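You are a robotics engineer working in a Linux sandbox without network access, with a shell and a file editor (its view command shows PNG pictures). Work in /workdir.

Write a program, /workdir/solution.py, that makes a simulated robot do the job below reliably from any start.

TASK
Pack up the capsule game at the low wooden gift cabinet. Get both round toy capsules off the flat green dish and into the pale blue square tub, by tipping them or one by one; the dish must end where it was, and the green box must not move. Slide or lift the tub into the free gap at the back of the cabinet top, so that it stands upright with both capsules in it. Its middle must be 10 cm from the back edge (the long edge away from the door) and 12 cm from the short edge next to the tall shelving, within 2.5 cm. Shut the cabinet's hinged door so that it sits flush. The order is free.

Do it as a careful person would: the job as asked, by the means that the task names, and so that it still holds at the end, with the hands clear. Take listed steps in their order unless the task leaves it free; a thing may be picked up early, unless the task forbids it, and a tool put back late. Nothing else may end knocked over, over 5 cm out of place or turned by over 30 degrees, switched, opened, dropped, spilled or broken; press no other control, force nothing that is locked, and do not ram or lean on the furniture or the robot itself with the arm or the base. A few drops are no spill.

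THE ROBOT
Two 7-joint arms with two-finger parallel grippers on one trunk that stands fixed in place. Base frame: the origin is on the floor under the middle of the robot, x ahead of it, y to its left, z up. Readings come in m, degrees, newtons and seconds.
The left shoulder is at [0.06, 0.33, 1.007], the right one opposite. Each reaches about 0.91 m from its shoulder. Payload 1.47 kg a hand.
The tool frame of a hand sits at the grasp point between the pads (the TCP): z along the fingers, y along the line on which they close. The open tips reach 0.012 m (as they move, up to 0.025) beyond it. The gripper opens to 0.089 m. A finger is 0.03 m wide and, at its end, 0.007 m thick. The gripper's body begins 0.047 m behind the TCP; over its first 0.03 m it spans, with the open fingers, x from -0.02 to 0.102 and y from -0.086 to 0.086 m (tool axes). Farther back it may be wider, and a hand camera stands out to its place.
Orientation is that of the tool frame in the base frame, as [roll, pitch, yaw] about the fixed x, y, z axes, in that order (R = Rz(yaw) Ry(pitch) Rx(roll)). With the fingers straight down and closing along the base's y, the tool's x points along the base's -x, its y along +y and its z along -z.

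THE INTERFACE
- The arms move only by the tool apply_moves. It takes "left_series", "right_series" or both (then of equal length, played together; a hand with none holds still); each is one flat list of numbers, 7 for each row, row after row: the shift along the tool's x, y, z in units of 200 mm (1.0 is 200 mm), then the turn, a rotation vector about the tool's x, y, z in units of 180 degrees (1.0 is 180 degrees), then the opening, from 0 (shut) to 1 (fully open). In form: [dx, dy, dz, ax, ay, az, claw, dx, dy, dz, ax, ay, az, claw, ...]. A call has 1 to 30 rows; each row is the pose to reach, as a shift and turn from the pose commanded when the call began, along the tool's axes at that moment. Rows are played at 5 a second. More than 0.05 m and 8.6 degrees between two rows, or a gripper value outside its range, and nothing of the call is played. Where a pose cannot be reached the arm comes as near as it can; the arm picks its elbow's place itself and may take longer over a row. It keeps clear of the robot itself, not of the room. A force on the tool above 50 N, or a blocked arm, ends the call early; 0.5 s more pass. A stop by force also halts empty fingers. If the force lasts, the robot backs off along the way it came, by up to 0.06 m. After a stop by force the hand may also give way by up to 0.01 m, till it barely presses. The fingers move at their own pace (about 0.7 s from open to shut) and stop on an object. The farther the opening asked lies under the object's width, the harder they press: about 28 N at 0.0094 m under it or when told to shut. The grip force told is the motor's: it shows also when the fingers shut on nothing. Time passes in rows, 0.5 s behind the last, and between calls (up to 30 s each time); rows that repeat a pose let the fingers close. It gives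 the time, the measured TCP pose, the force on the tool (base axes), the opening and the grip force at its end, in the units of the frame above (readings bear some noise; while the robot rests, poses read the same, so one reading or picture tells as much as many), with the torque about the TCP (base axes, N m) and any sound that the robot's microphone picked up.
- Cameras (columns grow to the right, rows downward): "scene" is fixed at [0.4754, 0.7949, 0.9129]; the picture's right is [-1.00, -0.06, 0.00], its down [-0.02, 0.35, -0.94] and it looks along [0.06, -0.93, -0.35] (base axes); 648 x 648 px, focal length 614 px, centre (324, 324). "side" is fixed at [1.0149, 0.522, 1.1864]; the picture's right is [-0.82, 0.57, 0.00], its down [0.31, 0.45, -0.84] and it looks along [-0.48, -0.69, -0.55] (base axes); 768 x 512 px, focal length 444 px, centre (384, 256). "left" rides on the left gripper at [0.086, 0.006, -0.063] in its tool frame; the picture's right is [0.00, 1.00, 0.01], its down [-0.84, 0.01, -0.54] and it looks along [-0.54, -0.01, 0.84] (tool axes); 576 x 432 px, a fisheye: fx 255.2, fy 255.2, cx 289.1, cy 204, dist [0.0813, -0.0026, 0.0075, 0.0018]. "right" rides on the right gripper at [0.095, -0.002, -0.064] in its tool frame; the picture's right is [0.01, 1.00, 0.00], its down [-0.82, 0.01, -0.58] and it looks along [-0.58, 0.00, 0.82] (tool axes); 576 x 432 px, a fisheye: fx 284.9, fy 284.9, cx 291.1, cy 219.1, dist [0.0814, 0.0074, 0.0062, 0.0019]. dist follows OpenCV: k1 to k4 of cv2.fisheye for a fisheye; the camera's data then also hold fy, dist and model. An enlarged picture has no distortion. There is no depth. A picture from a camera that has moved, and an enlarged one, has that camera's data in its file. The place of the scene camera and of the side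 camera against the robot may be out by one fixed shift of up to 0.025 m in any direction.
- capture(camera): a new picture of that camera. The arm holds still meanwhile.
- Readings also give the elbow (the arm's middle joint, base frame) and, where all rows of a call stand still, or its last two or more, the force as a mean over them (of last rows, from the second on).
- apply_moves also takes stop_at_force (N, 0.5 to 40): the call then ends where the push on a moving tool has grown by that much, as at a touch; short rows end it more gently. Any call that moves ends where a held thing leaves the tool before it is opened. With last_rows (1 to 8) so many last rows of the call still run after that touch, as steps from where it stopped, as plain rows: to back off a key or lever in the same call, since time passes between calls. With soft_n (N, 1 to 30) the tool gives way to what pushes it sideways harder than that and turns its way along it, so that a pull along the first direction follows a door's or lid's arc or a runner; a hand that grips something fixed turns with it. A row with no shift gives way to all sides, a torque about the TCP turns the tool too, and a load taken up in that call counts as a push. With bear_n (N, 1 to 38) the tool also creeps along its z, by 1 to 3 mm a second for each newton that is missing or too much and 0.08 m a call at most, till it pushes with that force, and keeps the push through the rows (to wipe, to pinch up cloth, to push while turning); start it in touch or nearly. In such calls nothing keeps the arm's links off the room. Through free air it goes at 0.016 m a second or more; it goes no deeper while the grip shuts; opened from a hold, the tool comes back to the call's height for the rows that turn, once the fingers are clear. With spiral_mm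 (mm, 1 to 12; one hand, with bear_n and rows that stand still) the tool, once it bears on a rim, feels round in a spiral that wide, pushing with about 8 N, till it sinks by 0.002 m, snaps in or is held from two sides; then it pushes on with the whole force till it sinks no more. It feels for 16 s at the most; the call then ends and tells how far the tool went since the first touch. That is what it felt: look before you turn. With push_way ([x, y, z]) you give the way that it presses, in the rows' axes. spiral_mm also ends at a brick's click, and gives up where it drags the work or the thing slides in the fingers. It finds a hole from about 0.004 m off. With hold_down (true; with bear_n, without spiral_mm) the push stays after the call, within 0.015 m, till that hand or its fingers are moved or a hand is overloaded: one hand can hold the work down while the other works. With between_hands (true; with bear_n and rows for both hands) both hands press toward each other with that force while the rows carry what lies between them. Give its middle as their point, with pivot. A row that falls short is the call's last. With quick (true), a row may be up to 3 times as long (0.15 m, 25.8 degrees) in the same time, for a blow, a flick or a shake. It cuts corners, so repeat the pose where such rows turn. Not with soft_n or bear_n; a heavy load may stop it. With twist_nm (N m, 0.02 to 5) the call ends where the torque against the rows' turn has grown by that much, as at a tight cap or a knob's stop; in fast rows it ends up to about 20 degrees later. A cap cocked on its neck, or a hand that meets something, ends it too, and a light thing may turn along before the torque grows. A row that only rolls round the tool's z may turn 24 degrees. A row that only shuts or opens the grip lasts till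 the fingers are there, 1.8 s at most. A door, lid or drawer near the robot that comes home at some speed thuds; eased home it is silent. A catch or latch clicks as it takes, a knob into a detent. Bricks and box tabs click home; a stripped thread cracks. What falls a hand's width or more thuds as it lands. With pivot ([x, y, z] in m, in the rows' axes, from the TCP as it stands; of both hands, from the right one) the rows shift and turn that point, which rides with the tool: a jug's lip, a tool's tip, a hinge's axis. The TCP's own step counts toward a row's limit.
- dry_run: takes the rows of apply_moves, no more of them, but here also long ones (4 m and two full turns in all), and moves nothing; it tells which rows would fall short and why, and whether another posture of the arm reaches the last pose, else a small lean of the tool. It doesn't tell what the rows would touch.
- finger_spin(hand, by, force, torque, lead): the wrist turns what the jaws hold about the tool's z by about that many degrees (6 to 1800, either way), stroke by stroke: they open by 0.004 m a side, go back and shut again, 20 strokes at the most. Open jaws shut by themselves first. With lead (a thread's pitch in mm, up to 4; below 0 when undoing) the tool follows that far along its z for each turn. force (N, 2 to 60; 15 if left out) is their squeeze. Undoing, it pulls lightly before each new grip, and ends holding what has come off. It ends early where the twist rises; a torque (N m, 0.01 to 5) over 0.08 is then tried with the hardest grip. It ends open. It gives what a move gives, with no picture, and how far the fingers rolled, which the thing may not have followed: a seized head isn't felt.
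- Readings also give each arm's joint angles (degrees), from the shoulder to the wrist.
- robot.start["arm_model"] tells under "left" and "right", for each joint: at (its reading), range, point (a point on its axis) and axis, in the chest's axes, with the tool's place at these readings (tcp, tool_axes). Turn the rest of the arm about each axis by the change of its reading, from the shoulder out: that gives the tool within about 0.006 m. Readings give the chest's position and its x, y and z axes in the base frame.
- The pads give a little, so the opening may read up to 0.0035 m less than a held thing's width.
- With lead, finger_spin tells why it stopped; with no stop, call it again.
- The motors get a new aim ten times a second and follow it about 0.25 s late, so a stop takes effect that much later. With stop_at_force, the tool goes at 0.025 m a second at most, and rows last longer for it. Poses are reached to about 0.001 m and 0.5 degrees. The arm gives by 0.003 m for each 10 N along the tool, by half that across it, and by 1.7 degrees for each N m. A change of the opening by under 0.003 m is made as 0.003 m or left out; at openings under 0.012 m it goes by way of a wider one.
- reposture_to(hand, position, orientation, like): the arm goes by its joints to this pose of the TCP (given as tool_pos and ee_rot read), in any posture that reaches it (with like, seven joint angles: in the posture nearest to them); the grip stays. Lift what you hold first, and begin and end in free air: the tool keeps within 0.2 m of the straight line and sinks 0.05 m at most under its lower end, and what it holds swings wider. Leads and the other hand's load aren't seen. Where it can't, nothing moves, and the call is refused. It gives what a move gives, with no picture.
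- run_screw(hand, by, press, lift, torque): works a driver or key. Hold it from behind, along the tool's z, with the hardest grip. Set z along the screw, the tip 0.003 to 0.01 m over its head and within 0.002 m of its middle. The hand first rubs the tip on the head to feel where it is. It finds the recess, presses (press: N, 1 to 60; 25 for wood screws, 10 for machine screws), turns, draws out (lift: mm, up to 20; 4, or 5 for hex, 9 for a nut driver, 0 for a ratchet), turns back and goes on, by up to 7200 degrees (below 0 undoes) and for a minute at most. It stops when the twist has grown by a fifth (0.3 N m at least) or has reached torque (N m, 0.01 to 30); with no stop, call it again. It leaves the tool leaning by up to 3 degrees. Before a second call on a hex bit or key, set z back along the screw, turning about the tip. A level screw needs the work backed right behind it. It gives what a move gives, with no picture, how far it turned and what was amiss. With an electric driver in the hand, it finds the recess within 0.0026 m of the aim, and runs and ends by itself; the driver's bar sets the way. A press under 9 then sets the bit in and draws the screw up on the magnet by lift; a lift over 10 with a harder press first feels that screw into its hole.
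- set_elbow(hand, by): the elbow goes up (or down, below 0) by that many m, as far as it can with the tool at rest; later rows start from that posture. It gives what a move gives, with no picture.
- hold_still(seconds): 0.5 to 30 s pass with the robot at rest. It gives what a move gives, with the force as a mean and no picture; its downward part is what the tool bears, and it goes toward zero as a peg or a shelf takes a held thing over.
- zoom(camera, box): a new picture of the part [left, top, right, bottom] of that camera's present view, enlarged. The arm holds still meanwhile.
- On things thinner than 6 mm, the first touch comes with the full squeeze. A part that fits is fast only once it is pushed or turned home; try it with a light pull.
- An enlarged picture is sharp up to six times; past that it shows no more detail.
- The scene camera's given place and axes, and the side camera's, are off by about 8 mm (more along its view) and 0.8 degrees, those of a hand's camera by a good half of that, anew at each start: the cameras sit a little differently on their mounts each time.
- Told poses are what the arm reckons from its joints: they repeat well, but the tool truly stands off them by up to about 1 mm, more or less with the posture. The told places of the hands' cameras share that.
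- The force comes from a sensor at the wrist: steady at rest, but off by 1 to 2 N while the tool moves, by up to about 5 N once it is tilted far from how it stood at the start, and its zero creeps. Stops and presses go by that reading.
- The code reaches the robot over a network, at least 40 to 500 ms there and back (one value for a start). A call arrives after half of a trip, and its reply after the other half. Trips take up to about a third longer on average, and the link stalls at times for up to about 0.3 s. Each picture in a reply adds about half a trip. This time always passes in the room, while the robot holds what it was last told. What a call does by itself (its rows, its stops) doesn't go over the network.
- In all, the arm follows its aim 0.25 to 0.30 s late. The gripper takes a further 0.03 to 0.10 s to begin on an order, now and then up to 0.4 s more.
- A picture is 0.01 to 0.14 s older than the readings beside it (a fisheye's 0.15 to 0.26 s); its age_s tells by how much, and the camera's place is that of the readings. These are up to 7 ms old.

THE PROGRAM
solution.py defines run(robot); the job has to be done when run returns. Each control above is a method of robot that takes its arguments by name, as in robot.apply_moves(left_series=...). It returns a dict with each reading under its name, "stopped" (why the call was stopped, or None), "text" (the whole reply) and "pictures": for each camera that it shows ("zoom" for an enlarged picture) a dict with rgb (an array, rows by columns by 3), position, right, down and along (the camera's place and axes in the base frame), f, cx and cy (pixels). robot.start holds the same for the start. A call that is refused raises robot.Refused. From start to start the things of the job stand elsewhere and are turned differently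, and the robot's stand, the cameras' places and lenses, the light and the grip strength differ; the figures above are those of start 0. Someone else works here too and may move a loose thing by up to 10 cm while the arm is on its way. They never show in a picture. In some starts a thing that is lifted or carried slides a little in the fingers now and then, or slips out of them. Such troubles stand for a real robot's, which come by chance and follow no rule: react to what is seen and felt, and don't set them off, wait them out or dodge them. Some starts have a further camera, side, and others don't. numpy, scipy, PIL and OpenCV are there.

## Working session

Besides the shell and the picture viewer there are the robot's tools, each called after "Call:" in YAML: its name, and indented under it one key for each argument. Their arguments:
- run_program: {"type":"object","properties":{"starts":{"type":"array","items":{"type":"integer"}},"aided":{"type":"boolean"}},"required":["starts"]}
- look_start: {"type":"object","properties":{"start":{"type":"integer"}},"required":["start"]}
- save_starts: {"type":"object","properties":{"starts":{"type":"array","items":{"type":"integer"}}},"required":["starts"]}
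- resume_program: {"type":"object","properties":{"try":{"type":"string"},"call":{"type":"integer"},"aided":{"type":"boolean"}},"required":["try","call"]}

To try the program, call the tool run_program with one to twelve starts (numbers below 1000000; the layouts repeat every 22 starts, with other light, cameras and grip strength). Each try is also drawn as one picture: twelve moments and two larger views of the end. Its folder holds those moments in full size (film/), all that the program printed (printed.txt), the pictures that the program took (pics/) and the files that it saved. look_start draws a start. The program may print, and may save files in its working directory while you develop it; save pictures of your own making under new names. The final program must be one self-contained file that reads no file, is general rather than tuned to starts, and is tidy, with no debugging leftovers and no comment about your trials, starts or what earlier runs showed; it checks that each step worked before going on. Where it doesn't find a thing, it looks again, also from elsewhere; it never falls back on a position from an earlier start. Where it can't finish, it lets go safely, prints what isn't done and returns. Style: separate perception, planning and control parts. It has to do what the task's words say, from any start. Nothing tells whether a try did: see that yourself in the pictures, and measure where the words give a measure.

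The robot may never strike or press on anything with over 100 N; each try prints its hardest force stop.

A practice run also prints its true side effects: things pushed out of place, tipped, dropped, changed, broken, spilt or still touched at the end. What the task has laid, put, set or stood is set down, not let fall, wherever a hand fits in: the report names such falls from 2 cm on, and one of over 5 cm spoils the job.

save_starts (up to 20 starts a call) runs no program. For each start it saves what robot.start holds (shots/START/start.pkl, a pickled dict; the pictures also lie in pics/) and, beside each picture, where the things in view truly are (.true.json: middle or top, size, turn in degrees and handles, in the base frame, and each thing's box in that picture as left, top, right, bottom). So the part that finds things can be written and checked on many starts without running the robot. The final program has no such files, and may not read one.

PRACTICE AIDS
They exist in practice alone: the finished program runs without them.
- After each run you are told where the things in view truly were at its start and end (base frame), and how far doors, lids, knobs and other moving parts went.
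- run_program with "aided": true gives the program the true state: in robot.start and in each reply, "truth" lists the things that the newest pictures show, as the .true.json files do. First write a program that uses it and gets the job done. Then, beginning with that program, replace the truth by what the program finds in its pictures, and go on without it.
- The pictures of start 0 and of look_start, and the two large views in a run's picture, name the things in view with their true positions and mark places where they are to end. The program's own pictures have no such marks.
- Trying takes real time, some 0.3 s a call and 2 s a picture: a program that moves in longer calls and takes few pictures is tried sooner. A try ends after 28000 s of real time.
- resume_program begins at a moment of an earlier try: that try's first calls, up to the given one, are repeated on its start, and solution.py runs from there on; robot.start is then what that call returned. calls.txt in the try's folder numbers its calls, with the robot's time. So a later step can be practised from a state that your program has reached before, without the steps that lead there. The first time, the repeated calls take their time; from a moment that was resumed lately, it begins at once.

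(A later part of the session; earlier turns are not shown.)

```bash
cd /workdir/dev && cat build.sh && wc -l src.py && sed -n 1,420p src.py
```

```text
#!/bin/bash
cd /workdir/dev
cat src.py devtail.py > devsol.py
if [ "$1" = final ]; then grep -v '#DEV' src.py > ../solution.py; else cp devsol.py ../solution.py; fi
python3 -c "import sys; sys.dont_write_bytecode=True; sys.path.insert(0,'/workdir'); import solution"; wc -l ../solution.py
1236 src.py
"""Pack up the capsule game at the gift cabinet.

The right hand's camera surveys the cabinet top. The right hand slides the tub to its place and
sets the capsules into it one by one. Then the two hands, in turn, push the door shut.

Parts: geometry, perception (pictures to things), planning (things to hand poses), control (poses
to robot calls) and the job itself. Units: metres, radians and newtons, in the base frame.
"""
from dataclasses import dataclass, field, replace
from functools import cached_property, lru_cache
from itertools import product

import cv2
import numpy as np
from scipy.optimize import least_squares
from scipy.spatial import cKDTree
from scipy.spatial.transform import Rotation

DEG = np.pi / 180
UP = np.array([0.0, 0.0, 1.0])

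# What the task asks for.
CAPSULE_COUNT = 2
GOAL_FROM_BACK = 0.10
GOAL_FROM_END = 0.12
GOAL_TOLERANCE = 0.025


class Trouble(Exception):
    """A step cannot go on as planned."""


# =================================================================================================
# Geometry
# =================================================================================================

def direction(angle):
    return np.array([np.cos(angle), np.sin(angle)])


def bearing(vector):
    return np.arctan2(vector[1], vector[0])


def wrap(angle, period=2 * np.pi):
    return (angle + period / 2) % period - period / 2


def at_height(xy, z):
    return np.array([xy[0], xy[1], z])


def length(vectors):
    return np.linalg.norm(vectors, axis=-1)


def turn(rotation_vector):
    return Rotation.from_rotvec(rotation_vector).as_matrix()


@dataclass(frozen=True)
class Pose:
    """A hand's pose. With no lean and no roll its fingers point straight down.

    heading is the level way of the tool's x, where the camera sits. lean swings the fingers that
    way, and roll swings them to the left of it.
    """
    position: np.ndarray
    heading: float
    lean: float = 0.0
    roll: float = 0.0

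    FLIP = np.diag([1.0, -1.0, -1.0])

    @classmethod
    def from_axes(cls, position, axes):
        heading, roll, pitch = Rotation.from_matrix(axes @ cls.FLIP).as_euler("ZXY")
        return cls(position, heading, -pitch, roll)

    @cached_property
    def axes(self):
        turned = Rotation.from_euler("ZXY", [self.heading, self.roll, -self.lean])
        return turned.as_matrix() @ self.FLIP

    @property
    def angles(self):
        return np.array([self.heading, self.lean, self.roll])

    @property
    def z(self):
        return self.position[2]

    def world(self, local):
        return self.position + np.asarray(local) @ self.axes.T

    def shifted(self, shift):
        return replace(self, position=self.position + shift)

    def raised(self, rise):
        return self.shifted(rise * UP)

    def above(self, z):
        return self.raised(max(z - self.z, 0))

    def placing(self, local):
        """The pose that brings this point of the tool to where the TCP is."""
        return self.shifted(-self.axes @ local)

    def steps_to(self, other, shift, angle):
        """Evenly spaced poses up to the other one, at most this shift and angle apart."""
        way, swing = other.position - self.position, other.angles - self.angles
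        count = int(np.ceil(max(length(way) / shift, length(swing) / angle, 1)))
        return [Pose(self.position + share * way, *(self.angles + share * swing))
                for share in np.arange(1, count + 1) / count]


@dataclass
class Slab:
    """An upright thing, told by its upper outline: a rectangle with rounded corners at height z."""
    xy: np.ndarray
    yaw: float
    size: np.ndarray
    z: float
    corner: float = 0.0
    wall: float = np.inf

    @property
    def axes(self):
        return np.array([direction(self.yaw), direction(self.yaw + np.pi / 2)])

    def local(self, points):
        return (np.asarray(points)[..., :2] - self.xy) @ self.axes.T

    def world(self, local):
        return self.xy + np.asarray(local) @ self.axes

    def distance(self, points):
        """Level distance of points from the outline, negative inside it."""
        over = np.abs(self.local(points)) - self.size / 2 + self.corner
        return length(np.maximum(over, 0)) + np.minimum(over.max(axis=-1), 0) - self.corner

    def gap(self, points):
        """How far points stay clear of the thing, which is hollow inside its wall."""
        level = self.distance(points)
        return np.maximum(np.maximum(level, -level - self.wall), points[..., 2] - self.z)

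    def outline(self):
        """Points round the outline."""
        ways = direction(np.arange(0, 360, 9) * DEG).T
        square = ways / np.abs(ways).max(axis=1, keepdims=True) * self.size / 2
        points = self.world(square)
        return points - self.distance(points)[:, None] * (ways @ self.axes)


@dataclass
class Capsule:
    centre: np.ndarray
    radius: float
    clarity: float

    def gap(self, points):
        return length(points - self.centre) - self.radius

    def matches(self, other):
        return length(other.centre - self.centre) < self.radius / 2

    def outline(self):
        return self.centre[:2] + self.radius * direction(np.arange(0, 360, 30) * DEG).T


@dataclass
class Door:
    """The door of the cabinet with this top, hinged at the left as seen from the front."""
    top: Slab
    angle: float

    THICKNESS = 0.018

    def along(self, angle):
        return direction(self.top.yaw - angle)

    def outward(self, angle):
        return direction(self.top.yaw - angle - np.pi / 2)

    @property
    def hinge(self):
        return self.top.world(-self.top.size / 2 - [0, self.THICKNESS])


@dataclass
class Scene:
    """What is known of the cabinet. The top's axes run to the right and to the back."""
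    top: Slab
    tub: Slab
    dish: Slab
    box: Slab
    goal: np.ndarray
    capsules: list = field(default_factory=list)

    @property
    def packed(self):
        return [c for c in self.capsules if self.tub.distance(c.centre) < 0]

    @property
    def loose(self):
        return [c for c in self.capsules if self.tub.distance(c.centre) >= 0]

    @property
    def tub_error(self):
        return length(self.tub.xy - self.goal)

    def solids(self, but):
        """Everything that a hand may run into, but for one thing."""
        things = [self.top, self.tub, self.dish, self.box, *self.capsules]
        return [thing for thing in things if thing is not but]


# =================================================================================================
# Perception
# =================================================================================================

# A colour is log(red / green) + i log(blue / green), taken against the grey of the floor.
# For each class: its angle and half its spread (degrees), then its least and greatest strength.
COLOURS = {
    "wood": (-52, 30, 0.11, 0.9),
    "tub": (155, 28, 0.075, 0.4),
    "dish": (-153, 16, 0.25, 2.0),
    "box": (-105, 22, 0.25, 2.0),
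}
CORNERS_AND_WALLS = {"tub": (0.014, 0.006), "dish": (0.012, 0.008), "box": (0.0, np.inf)}
CAPSULE_RADII = (0.0205, 0.0275)
FLOOR_THICKNESS = 0.003
BOX_MARGIN = 0.008


class View:
    """A picture from a hand's fisheye camera, with its colours and its geometry.

    grey is the camera's colour cast; without it, the picture has to show mostly floor.
    mount corrects the camera's told pose: a shift, then a turn, in the camera's own axes.
    """

    def __init__(self, picture, grey=None, mount=(0,) * 6):
        self.told_position = np.asarray(picture["position"], float)
        self.told_axes = np.column_stack([picture[name] for name in ("right", "down", "along")])
        self.set_mount(mount)
        self.focal = np.array([picture["f"], picture["fy"]])
        self.centre = np.array([picture["cx"], picture["cy"]]) - 0.5
        self.angles = np.linspace(0, 1.8, 900)
        self.radii = self.angles * np.polyval([*picture["dist"][::-1], 1], self.angles ** 2)

        self.logs = np.log(cv2.GaussianBlur(np.float32(picture["rgb"]), (0, 0), 0.9) + 8)
        red, green, blue = np.moveaxis(self.logs, 2, 0)
        colour = red - green + 1j * (blue - green)
        lit = green > np.percentile(green, 70) - 0.75
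        if grey is None:
            grey = np.median(colour.real[lit]) + 1j * np.median(colour.imag[lit])
        self.grey = grey
        self.colour = colour - grey
        self.unhidden = lit | (np.abs(self.colour) > 0.2)

    def set_mount(self, mount):
        self.position = self.told_position + self.told_axes @ mount[:3]
        self.axes = self.told_axes @ turn(mount[3:])

    def project(self, points):
        seen = (points - self.position) @ self.axes
        aside = length(seen[..., :2]) + 1e-9
        radius = np.interp(np.arctan2(aside, seen[..., 2]), self.angles, self.radii)
        return self.centre + self.focal * seen[..., :2] * (radius / aside)[..., None]

    def on_plane(self, pixels, z):
        """Where the rays through these pixels meet the level plane at height z."""
        offset = (pixels - self.centre) / self.focal
        radius = length(offset)[..., None] + 1e-9
        angle = np.interp(radius, self.radii, self.angles)
        rays = np.concatenate([offset / radius * np.sin(angle), np.cos(angle)], -1) @ self.axes.T
        return self.position + rays * (z - self.position[2]) / np.minimum(rays[..., 2:], -0.01)

    def ground(self, z):
        """on_plane for every pixel."""
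        rows, columns = np.indices(self.colour.shape)
        return self.on_plane(np.dstack([columns, rows]), z)

    def mask(self, kind):
        angle, spread, least, most = COLOURS[kind]
        strength = np.abs(self.colour)
        fits = np.abs(wrap(np.angle(self.colour) - angle * DEG)) < spread * DEG
        fits &= (strength > least) & (strength < most) & self.unhidden
        return cv2.morphologyEx(np.uint8(fits), cv2.MORPH_OPEN, np.ones((3, 3))) > 0


def sample(mask, pixels):
    """The mask at these pixels; False outside the picture."""
    columns, rows = np.round(pixels).astype(int).T
    inside = (columns >= 0) & (columns < mask.shape[1]) & (rows >= 0) & (rows < mask.shape[0])
    return inside & mask[rows * inside, columns * inside]


class Edge:
    """The part of a mask's outer border that has `beside` next to it."""

    def __init__(self, view, mask, beside):
        contours, _ = cv2.findContours(np.uint8(mask), cv2.RETR_EXTERNAL, cv2.CHAIN_APPROX_NONE)
        pixels = np.vstack([np.empty((0, 2), int)] + [c[:, 0] for c in contours if len(c) > 60])
        down, right = np.gradient(cv2.GaussianBlur(np.float32(mask), (0, 0), 2.5))
        normals = -np.dstack([right, down])[pixels[:, 1], pixels[:, 0]]
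        normals /= length(normals)[:, None] + 1e-9
        keep = sample(beside, pixels + 3 * normals) & sample(beside, pixels + 6 * normals)
        self.view, self.normals = view, normals[keep]
        self.pixels = pixels[keep] + 0.5 * self.normals

    def points(self, z):
        return self.view.on_plane(self.pixels, z)

    def outwards(self, z):
        """The border's level outward normals."""
        tangents = self.normals[:, ::-1] * [-1, 1]
        along = (self.view.on_plane(self.pixels + tangents, z) - self.points(z))[:, :2]
        return along[:, ::-1] * [-1, 1] / (length(along)[:, None] + 1e-12)

    def facing_away(self, z):
        """The cosine between each outward normal and the level way from the camera."""
        away = (self.points(z) - self.view.position)[:, :2]
        return np.sum(self.outwards(z) * away, axis=1) / (length(away) + 1e-9)


def wood_edge(view):
    """Where wood borders on the grey room."""
    return Edge(view, view.mask("wood"), view.unhidden & (np.abs(view.colour) < 0.11))


def find_blob(view, kind):
    """The largest patch of that colour with wood around it, as a mask, or None."""
    count, labels, stats, _ = cv2.connectedComponentsWithStats(np.uint8(view.mask(kind)))
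    wood, patches = view.mask("wood"), []
    for label in range(1, count):
        if stats[label, cv2.CC_STAT_AREA] > 100:
            patch = labels == label
            span = max(25, int(0.5 * np.sqrt(patch.sum())))
            around = (cv2.dilate(np.uint8(patch), np.ones((span, span))) > 0) & ~patch
            if kind == "box" or wood[around].mean() > 0.15:
                patches.append(patch)
    blob = max(patches, key=np.sum, default=None)
    if blob is None or blob.sum() < 500:
        return None
    if kind == "box":  # Its lettering cuts the green into pieces.
        nearby = cv2.dilate(np.uint8(blob), np.ones((121, 121))) > 0
        blob = np.any([patch for patch in patches if nearby[patch].any()], axis=0)
    return blob


def hull_of(mask):
    canvas = np.uint8(mask)
    return cv2.fillConvexPoly(canvas, cv2.convexHull(cv2.findNonZero(canvas)), 1) > 0


def blob_points(view, blob, z):
    return view.on_plane(np.argwhere(blob)[::7, ::-1], z)[:, :2]


def find_spot(view, kind, z):
    """Roughly where that thing is if it lies at height z, or None."""
    blob = find_blob(view, kind)
    return None if blob is None else blob_points(view, blob, z).mean(axis=0)


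def find_top_height(first, second):
    """The height at which the wood's edges in two views fall on each other."""
    edge, other = wood_edge(first), cKDTree(wood_edge(second).pixels)

    def agreement(z):
        misses = other.query(second.project(edge.points(z)))[0]
        return np.exp(-(misses / 1.5) ** 2).sum()

    z = max(np.arange(0.25, first.position[2] - 0.25, 0.003), key=agreement)
    return z if agreement(z) > 80 else None


def best_line(points, outwards, normal, least, most):
    """Support and offset of the best straight edge with this normal between two offsets."""
    offsets = points[outwards @ normal > np.cos(20 * DEG)] @ normal
    trials = np.arange(least, most, 0.001)
    counts = np.histogram(offsets, np.append(trials, trials[-1] + 0.001) - 0.0005)[0]
    support = np.convolve(counts, [0.2, 0.5, 0.85, 1, 0.85, 0.5, 0.2], "same")
    return support.max(), trials[support.argmax()]


def find_top(view, z):
    """The cabinet top, from a view taken over it: the best four edges round what stands on it."""
    edge, foot = wood_edge(view), view.position[:2]
    points, outwards = edge.points(z)[:, :2] - foot, edge.outwards(z)
    spots = [find_spot(view, kind, z + 0.02) for kind in ("tub", "dish")]
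    within = np.array([foot] + [spot for spot in spots if spot is not None]) - foot

    def sides(yaw):
        normals = [direction(yaw + k * np.pi / 2) for k in range(4)]
        starts = [(within @ normal).max() for normal in normals]
        return np.array([best_line(points, outwards, normal, start, start + 0.7)
                         for normal, start in zip(normals, starts)]).T

    yaw = max(np.arange(0, 90, 0.5) * DEG, key=lambda trial: np.sqrt(sides(trial)[0]).sum())
    support, offsets = sides(yaw)
    if support.min() < 12:
        return None
    top = Slab(foot, yaw, offsets[:2] + offsets[2:], z)
    top.xy = top.world((offsets[:2] - offsets[2:]) / 2)
    while top.size[0] < top.size[1] or top.axes[1] @ top.xy < 0:
        top = replace(top, yaw=wrap(top.yaw + np.pi / 2), size=top.size[::-1])
    return top


def reshaped(slab, change):
    """The slab with changes to x, y and yaw and, if given, to its two sizes and its height."""
    change = np.pad(change, (0, 6 - len(change)))
    return replace(slab, xy=slab.xy + change[:2], yaw=slab.yaw + change[2],
                   size=slab.size + change[3:5], z=slab.z + change[5])


def robust_fit(misses, count, scales):
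```

```bash
cd /workdir/dev && sed -n 420,850p src.py
```

```text
def robust_fit(misses, count, scales):
    """The `count` numbers that make `misses` least, with ever less heed of outliers."""
    values = np.zeros(count)
    for scale in scales:
        values = least_squares(misses, values, loss="cauchy", f_scale=scale, x_scale=0.01,
                               max_nfev=25).x
    return values


def refine_top(views, top):
    """Fit the top's outline and the camera's mount to several views, which keep that mount."""
    edges = [wood_edge(view) for view in views]
    mount = np.zeros(6)
    mount_weights = np.repeat([0.3, 0.2], 3)
    for reach in (0.015, 0.005):
        chosen = []
        for edge in edges:
            points = edge.points(top.z)[:, :2]
            off = top.distance(points)
            gain = top.distance(points + 0.001 * edge.outwards(top.z)) - off
            aligned = (gain > 0.0009) & (edge.facing_away(top.z) > 0)
            chosen.append(edge.pixels[aligned & (np.abs(off) < reach)])

        def misses(change):
            trial, parts = reshaped(top, change[6:]), [(mount + change[:6]) * mount_weights] * 4
            for view, pixels in zip(views, chosen):
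                view.set_mount(mount + change[:6])
                parts.append(trial.distance(view.on_plane(pixels, trial.z)))
            return np.concatenate(parts)

        change = robust_fit(misses, 11, [reach / 3])
        top, mount = reshaped(top, change[6:]), mount + change[:6]
        for view in views:
            view.set_mount(mount)
    return top, mount


def find_thing(kind, views, top, known=None):
    """The tub, dish or box as a Slab, or None.

    A known thing is only placed anew; else its size and height are fitted too, which takes several
    views. A border that faces away from the camera is the thing's upper outline. One that faces
    the camera is its foot, which has the same outline only for the box.
    """
    blobs = [(view, blob) for view in views if (blob := find_blob(view, kind)) is not None]
    if len(blobs) < (1 if known else 2):
        return None
    z = known.z if known else top.z + 0.05
    borders = []
    for view, blob in blobs:
        edge = Edge(view, blob, view.unhidden & ~hull_of(blob))
        away = edge.facing_away(z)
        foot = edge.pixels[(away < -0.3) & (kind == "box")]
        borders.append((view, edge.pixels[away > 0.15], foot))
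    if sum(len(upper) for _, upper, _ in borders) < 60:
        return None
    overhead = min(blobs, key=lambda b: length(blob_points(*b, z).mean(axis=0) - b[0].position[:2]))

    def points(slab):
        return np.vstack([view.on_plane(pixels, height) for view, upper, foot in borders
                          for pixels, height in ((upper, slab.z), (foot, top.z))])

    def guess(height):
        xy, size, angle = cv2.minAreaRect(np.float32(blob_points(*overhead, height)))
        return Slab(np.array(xy), angle * DEG + (np.pi / 2 if size[0] < size[1] else 0),
                    known.size if known else np.sort(size)[::-1], height, *CORNERS_AND_WALLS[kind])

    def fit(start):
        def misses(change):
            trial = reshaped(start, change)
            return trial.distance(points(trial))
        return reshaped(start, robust_fit(misses, 3 if known else 6, [0.01, 0.001]))

    def hits(slab):
        return np.abs(slab.distance(points(slab))) < 0.003

    starts = [known, guess(z)] if known else [guess(top.z + rise) for rise in (0.02, 0.07, 0.12)]
    slab = max(map(fit, starts), key=lambda fitted: hits(fitted).sum())
    side = np.argmax(np.abs(slab.local(points(slab)[hits(slab)])) - slab.size / 2, axis=1)
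    pinned_both_ways = np.bincount(side, minlength=2).min() >= 20
    return slab if pinned_both_ways and hits(slab).mean() > 0.4 else None


def ring_kernel(radius):
    """Weights that pick out edges running round a circle of this radius in pixels."""
    span = np.arange(-int(radius) - 3, int(radius) + 4)
    offsets = span[None, :] + 1j * span[:, None]
    ring = np.exp(-(np.abs(offsets) - radius) ** 2 / 1.5)
    return np.complex64(ring / ring.sum() * np.exp(2j * np.angle(offsets)))


def edge_field(view):
    """Each pixel's edge direction as a doubled angle, of length near 1 on a clear edge."""
    channels = (view.logs[..., 1], 2 * view.colour.real, 2 * view.colour.imag)
    slopes = [right + 1j * down for down, right in map(np.gradient, channels)]
    energy = sum(np.abs(slope) ** 2 for slope in slopes)
    return np.complex64(sum(slope ** 2 for slope in slopes) / (energy + 0.03 ** 2))


def oddness(view, pixel, radius):
    """How far the colours in a circle of the picture are from all those around it."""
    rows, columns = np.indices(view.colour.shape)
    offsets = (columns - pixel[1] + 1j * (rows - pixel[0])) / radius
    ring = (np.abs(offsets) > 1.2) & (np.abs(offsets) < 1.45)
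    sectors = np.angle(offsets[ring]) // (30 * DEG)
    around = [view.colour[ring][sectors == sector].mean() for sector in np.unique(sectors)]
    return np.abs(view.colour[np.abs(offsets) < 0.85][:, None] - around).min(axis=1).mean()


def find_capsules(view, scene):
    """Capsules at the level of the top. The fisheye shows a ball as a circle wherever it lies."""
    least, most = CAPSULE_RADII
    ground = view.ground(scene.top.z + FLOOR_THICKNESS + (least + most) / 2)
    sight = ground - view.position
    pixel_size = (length(sight) + sight @ view.axes[:, 2]) / (2 * view.focal[0])
    searched = (scene.top.distance(ground) < 0.02) & (pixel_size < least / 10)
    if not searched.any():
        return []
    edges = edge_field(view)
    roundness, radii = np.zeros(searched.shape), np.zeros(searched.shape)
    for pixels in np.arange(10, most / pixel_size[searched].min(), 0.5):
        kernel, radius = ring_kernel(pixels), pixels * pixel_size
        score = sum(cv2.filter2D(part(edges), -1, part(kernel)) for part in (np.real, np.imag))
        better = searched & (radius > least) & (radius < most) & (score > roundness)
        roundness[better], radii[better] = score[better], radius[better]
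    capsules = []
    while roundness.max() > 0.56:
        best = np.unravel_index(roundness.argmax(), roundness.shape)
        hidden = scene.box.gap(np.linspace(ground[best], view.position, 60)).min() < 0.005
        if not hidden and oddness(view, best, radii[best] / pixel_size[best]) > 0.07:
            steepness = -sight[best][2] / length(sight[best])
            capsules.append(Capsule(ground[best], radii[best], roundness[best] * steepness))
            capsules[-1].roundness = roundness[best]  #DEV
        roundness[length(ground - ground[best]) < 1.6 * radii[best]] = 0
    return capsules


def distinct(sightings):
    """The clearest sighting of each capsule."""
    capsules = []
    for seen in sorted(sightings, key=lambda capsule: -capsule.clarity):
        if all(capsule.gap(seen.centre) > 0.5 * seen.radius for capsule in capsules):
            capsules.append(seen)
    return capsules[:CAPSULE_COUNT]


def find_door(view, top):
    """The door, by the outer edge of its upper side, from a view taken over the top; or None."""
    edge, door, z = wood_edge(view), Door(top, 0.0), top.z - 0.005
    points, outwards = edge.points(z)[:, :2] - door.hinge, edge.outwards(z)
    near = (length(points) < top.size[0]) & (top.distance(points + door.hinge) > door.THICKNESS / 2)

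    def support(angle):
        return best_line(points[near], outwards[near], door.outward(angle), -0.015, 0.015)[0]

    door.angle = max(np.arange(-2, 125, 0.2) * DEG, key=support)
    LOG("door", door.angle / DEG, support(door.angle))  #DEV
    return door if support(door.angle) > 40 else None


def find_goal(views, top):
    """The tub's place. The shelving stands beyond the end where goods make the view busy."""
    busyness = {-1: [[False]], 1: [[False]]}
    for view in views:
        along, back = np.moveaxis(top.local(view.ground(top.z)), 2, 0)
        sharp = np.hypot(*np.gradient(view.logs[..., 1])) > 0.035
        busy = cv2.blur(np.float32(sharp), (31, 31)) > 0.55
        for end, samples in busyness.items():
            beyond = end * along - top.size[0] / 2
            samples.append(busy[(beyond > 0.12) & (beyond < 0.6) & (np.abs(back) < 0.4)])
    LOG("share", *[np.concatenate(busyness[e]).mean() for e in (-1, 1)])  #DEV
    end = max(busyness, key=lambda side: np.concatenate(busyness[side]).mean())
    return top.world((top.size / 2 - [GOAL_FROM_END, GOAL_FROM_BACK]) * [end, 1])


def found(thing, name):
    if thing is None:
        raise Trouble(f"the {name} was not found")
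    return thing


def find_scene(views, top):
    """The top with the tub, the dish and the box. The box, not to be touched, gets a margin."""
    things = {kind: found(find_thing(kind, views, top), kind) for kind in ("tub", "dish", "box")}
    for kind, thing in things.items():
        if top.distance(thing.xy) > 0 or not -0.01 < thing.z - top.z < 0.2:
            raise Trouble(f"what looks like the {kind} does not stand on the cabinet")
    things["box"].size += 2 * BOX_MARGIN
    things["box"].z += BOX_MARGIN
    return Scene(top, goal=find_goal(views, top), **things)


# =================================================================================================
# Planning
# =================================================================================================

# The robot.
SHOULDERS = {"left": np.array([0.06, 0.33, 1.007]), "right": np.array([0.06, -0.33, 1.007])}
RESTS = {"left": Pose(np.array([0.45, 0.4, 0.95]), 0), "right": Pose(np.array([0.5, -0.33, 1.0]), 0)}
REST_POSTURE = [0, 0, 0, 120, 0, 70, 0]
WRIST_BEHIND = 0.247
WRIST_ASIDE = 0.076
WRIST_REACH = 0.632
MOST_TWIST = 115 * DEG
CAMERA_IN_TOOL = np.array([0.09, 0.0, -0.063])
CAMERA_DOWN_LEAN = 32 * DEG
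FULL_OPENING = 0.089

# How things are handled.
LEANS = np.arange(0, 49, 3) * DEG
HOVER = 0.06
MARGIN = 0.004
TUB_OPENING = 0.04
TUB_WALL_SLOPE = 7 * DEG
CAPSULE_RADIUS = np.mean(CAPSULE_RADII)
CAPSULE_OPENING = 2 * CAPSULE_RADIUS + 0.017
CAPSULE_SQUEEZE = 2 * CAPSULE_RADIUS - 0.009
DOOR_HANDOVER_Y = -0.06


def outward(point, side="right"):
    return bearing(point[:2] - SHOULDERS[side][:2])


def twist(pose, side="right"):
    return abs(pose.heading - outward(pose.position, side))


def reachable(pose, side="right"):
    fingers = pose.axes[:, 2]
    wrist = pose.position - WRIST_BEHIND * fingers - SHOULDERS[side]
    along = wrist @ fingers
    stretch = np.hypot(along, length(wrist - along * fingers) - WRIST_ASIDE)
    return stretch < WRIST_REACH and twist(pose, side) < MOST_TWIST


def least_lean(point, heading, local):
    """The most upright pose of the right hand that brings this tool point there, or None."""
    poses = (Pose(point, wrap(heading), lean).placing(local) for lean in LEANS)
    return next(filter(reachable, poses), None)


def tip_reach(opening):
    """How far the fingertips reach beyond the TCP."""
    return np.interp(opening, [0, 0.048, 0.07, FULL_OPENING], [0.0253, 0.024, 0.0195, 0.012])


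@lru_cache
def hand_points(opening):
    """Points on the outside of the fingers, the gripper's body and its camera, in tool axes."""
    fingers = [(x, side * (opening / 2 + face * np.interp(up, [0, 0.04, 0.06], [0.007, 0.014, 0.035])),
                tip_reach(opening) - up)
               for x, side, face, up in product(np.linspace(-0.015, 0.015, 5), (-1, 1), (0, 0.5, 1),
                                                np.arange(0, 0.07, 0.006))]
    across = np.linspace(-0.086, 0.086, 13)
    body = product(np.linspace(-0.02, 0.102, 9), across, [-0.047])
    back = product(np.linspace(-0.04, 0.125, 9), across, [-0.08, -0.11])
    return np.array([*fingers, *body, *back])


def clearance(poses, opening, solids):
    points = np.vstack([pose.world(hand_points(opening)) for pose in poses])
    return min(solid.gap(points).min() for solid in solids)


def safe_height(scene):
    return max(scene.box.z, scene.tub.z) + 0.07


def look_pose(xy, z, heading, lean=CAMERA_DOWN_LEAN):
    """The pose with the camera at that place, drawn in toward the shoulder as far as needed."""
    pose = Pose(at_height(xy, z), heading, lean).placing(CAMERA_IN_TOOL)
    inward = -at_height(direction(outward(pose.position)), 0)
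    return next(filter(reachable, (pose.shifted(d * inward) for d in np.arange(0, 0.3, 0.01))), pose)


def plan_lookouts(heading):
    """Two high views, side by side, of the floor in that direction."""
    middle = SHOULDERS["right"][:2] + 0.6 * direction(heading)
    return [look_pose(middle + aside * direction(heading + np.pi / 2), 1.15, heading)
            for aside in (0.1, -0.1)]


def look_over(top, local, height, twisted=0.0, lean=CAMERA_DOWN_LEAN):
    """A view from above that place of the top, heading toward its back unless twisted."""
    return look_pose(top.world(local), top.z + height, wrap(top.yaw + np.pi / 2 + twisted), lean)


def plan_survey(top):
    half = top.size[0] / 2
    return [look_over(top, (-0.4 * half, -0.1), 0.38),
            look_over(top, (0.15 * half, -0.06), 0.32, 90 * DEG, 25 * DEG),
            look_over(top, (0.6 * half, -0.1), 0.3),
            look_over(top, (0.5 * half, -0.03), 0.32, -70 * DEG, 15 * DEG)]


def plan_overhead(top, xy):
    """A view that shows this spot from above, clear of the fingers."""
    return look_over(top, top.local(xy) - [0, 0.03], 0.29)


def search_spots(top):
    return [top.world(top.size * share) for share in product((0.33, 0, -0.33), (-0.25, 0.25))]


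def plan_touch(scene):
    """A pose with the shut fingertips on a free part of the top."""
    top = scene.top
    spots = [top.world(top.size * share)
             for share in product(np.linspace(-0.4, 0.4, 17), np.linspace(-0.35, 0.35, 9))]
    poses = [least_lean(at_height(xy, top.z), outward(xy), tip_reach(0) * UP) for xy in spots]

    def merit(pose):
        return min(clearance([pose.raised(-0.02)], 0, scene.solids(top)), 0.04) - 0.03 * pose.lean

    return found(max(filter(None, poses), key=merit, default=None), "free part of the top")


def plan_tub_ways(scene):
    """Ways for the tub to its goal that touch nothing, each as (cost, [stopover, end])."""
    top, tub = scene.top, scene.tub
    end = replace(tub, xy=scene.goal, yaw=tub.yaw + wrap(top.yaw - tub.yaw, np.pi / 2))
    others = np.vstack([thing.outline() for thing in (scene.dish, scene.box, *scene.loose)])
    least_gap = min(tub.distance(others).min() - 0.002, 0)
    for shift, yaw in product(product(np.arange(-3, 7) * 0.025, repeat=2), (tub.yaw, end.yaw)):
        stopover = replace(tub, xy=tub.xy + shift @ top.axes, yaw=yaw)
        cost = 0.0 if top.distance(stopover.xy) < -0.04 else np.inf
        for a, b in ((tub, stopover), (stopover, end)):
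            places = zip(np.linspace(a.xy, b.xy, 15), np.linspace(a.yaw, b.yaw, 15))
            gaps = np.array([replace(a, xy=xy, yaw=w).distance(others).min() for xy, w in places])
            travel = length(b.xy - a.xy) + 0.07 * abs(b.yaw - a.yaw)
            cost += travel * (1 + np.mean((np.maximum(0.03 - gaps, 0) / 0.01) ** 2))
            cost += 0.0 if gaps.min() > least_gap else np.inf
        if cost < np.inf:
            yield cost, [stopover, end]


def plan_tub_pinches(scene):
    """Pinches of the tub's rim that are clear and within reach, each as (cost, pose)."""
    tub, solids = scene.tub, scene.solids(but=scene.tub)
    for wall, side, back, lean in product(range(4), (-1, 1), (0, 0.025), LEANS[::2]):
        normal = tub.yaw + wall * np.pi / 2
        heading = wrap(normal + side * np.pi / 2)
        middle = tub.xy + (tub.size[wall % 2] / 2 - 0.003) * direction(normal)
        point = at_height(middle - back * direction(heading), tub.z - 0.003)
        pose = Pose(point, heading, lean, side * TUB_WALL_SLOPE)
        if reachable(pose) and clearance([pose, pose.raised(HOVER)], TUB_OPENING, solids) > MARGIN:
            yield 0.15 * lean + 0.05 * twist(pose) + 4 * back, pose


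def plan_tub_slide(scene):
    """The pinch of the tub's rim, followed by the hand's poses that slide the tub to its goal."""
    tub = scene.tub

    def carried(pinch, place):
        position = at_height(place.world(tub.local(pinch.position)), pinch.z)
        return replace(pinch, position=position, heading=pinch.heading + place.yaw - tub.yaw)

    pairs = product(plan_tub_pinches(scene), plan_tub_ways(scene))
    for (_, pinch), (_, places) in sorted(pairs, key=lambda pair: pair[0][0] + pair[1][0]):
        stopover, end = (carried(pinch, place) for place in places)
        if reachable(stopover) and reachable(end):
            swept = pinch.steps_to(stopover, 0.02, 0.1) + stopover.steps_to(end, 0.02, 0.1)
            if clearance(swept, 0, [scene.box, *scene.loose]) > MARGIN:
                return pinch, stopover, end
    raise Trouble("there is no clear way for the tub within reach")


def plan_pick(scene, capsule):
    """The hand's pose round a capsule: deep where the fingers have room, else over the dish's rim."""
    solids = scene.solids(capsule)
    over_rim = [solid for solid in solids if solid is not scene.dish]
    for depth, obstacles, least_room in ((0.012, solids, MARGIN), (0.006, over_rim, -0.002)):
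        held = (tip_reach(2 * CAPSULE_RADIUS) - depth) * UP
        options = []
        for heading in scene.dish.yaw + np.arange(0, 360, 10) * DEG:
            if pose := least_lean(capsule.centre, heading, held):
                room = min(clearance([pose, pose.raised(0.03)], CAPSULE_OPENING, obstacles),
                           clearance([pose], 2 * CAPSULE_RADIUS, obstacles))
                if room > least_room:
                    options.append((min(room, 0.008) - 0.01 * pose.lean - 0.001 * twist(pose), pose))
        if options:
            return max(options, key=lambda option: option[0])[1]
    raise Trouble("the fingers cannot get round a capsule")


def plan_place(scene, held):
    """The pose that sets a capsule, held at this tool point, on a free part of the tub's floor.

    The hand only fits midway between two walls, so the places lie on the tub's middle lines.
    """
    tub, z = scene.tub, scene.top.z + FLOOR_THICKNESS + CAPSULE_RADIUS
    aside = tub.size.min() / 2 - (tub.z - z) * np.tan(TUB_WALL_SLOPE) - CAPSULE_RADIUS - 0.009
    poses = [least_lean(at_height(tub.xy + end * aside * direction(heading), z), heading, held)
             for heading, end in product(tub.yaw + np.arange(4) * np.pi / 2, (-1, 1))]

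    def merit(pose):
        centre = pose.world(held)
        room = min([0.002] + [other.gap(centre) - CAPSULE_RADIUS for other in scene.packed])
        fit = min(0.002, clearance([pose], 2 * CAPSULE_RADIUS, [tub]))
        effort = pose.lean + twist(pose) / 2 + length(centre - SHOULDERS["right"])
        return room + fit - 0.005 * effort

    poses = [p for p in poses if p and clearance([p], CAPSULE_OPENING, [scene.box]) > MARGIN]
    return found(max(poses, key=merit, default=None), "way into the tub")


def plan_carry(scene, start, place, held):
    """Where to carry a capsule: low over the tub, with the camera looking into it."""
    near_side = scene.tub.xy - 0.025 * direction(place.heading)
    low = replace(place, position=at_height(near_side, scene.tub.z + CAPSULE_RADIUS + 0.02))
    low = low.placing(held)
    swept = start.above(low.z).steps_to(low, 0.02, 0.1)
    clear = clearance(swept, CAPSULE_OPENING, [scene.box]) > 0.01
    return low if clear else low.above(safe_height(scene))


def plan_door_looks(top, angle):
    """Views that together show the door at any angle, the best for this angle first."""
    third = top.size[0] / 3
    looks = {95 * DEG: look_over(top, (-third / 2, -0.1), 0.38, 35 * DEG),
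             50 * DEG: look_over(top, (third / 2, -0.12), 0.38, lean=20 * DEG),
             0.0: look_over(top, (third / 2, -0.11), 0.32)}
    return [looks[best] for best in sorted(looks, key=lambda best: abs(best - angle))]


def plan_door_push(door):
    """The hand whose side the door is on, and its poses: outside the door, along its arc, off it.

    The left hand takes the door across the robot's middle, the right one takes it nearly home.
    """
```

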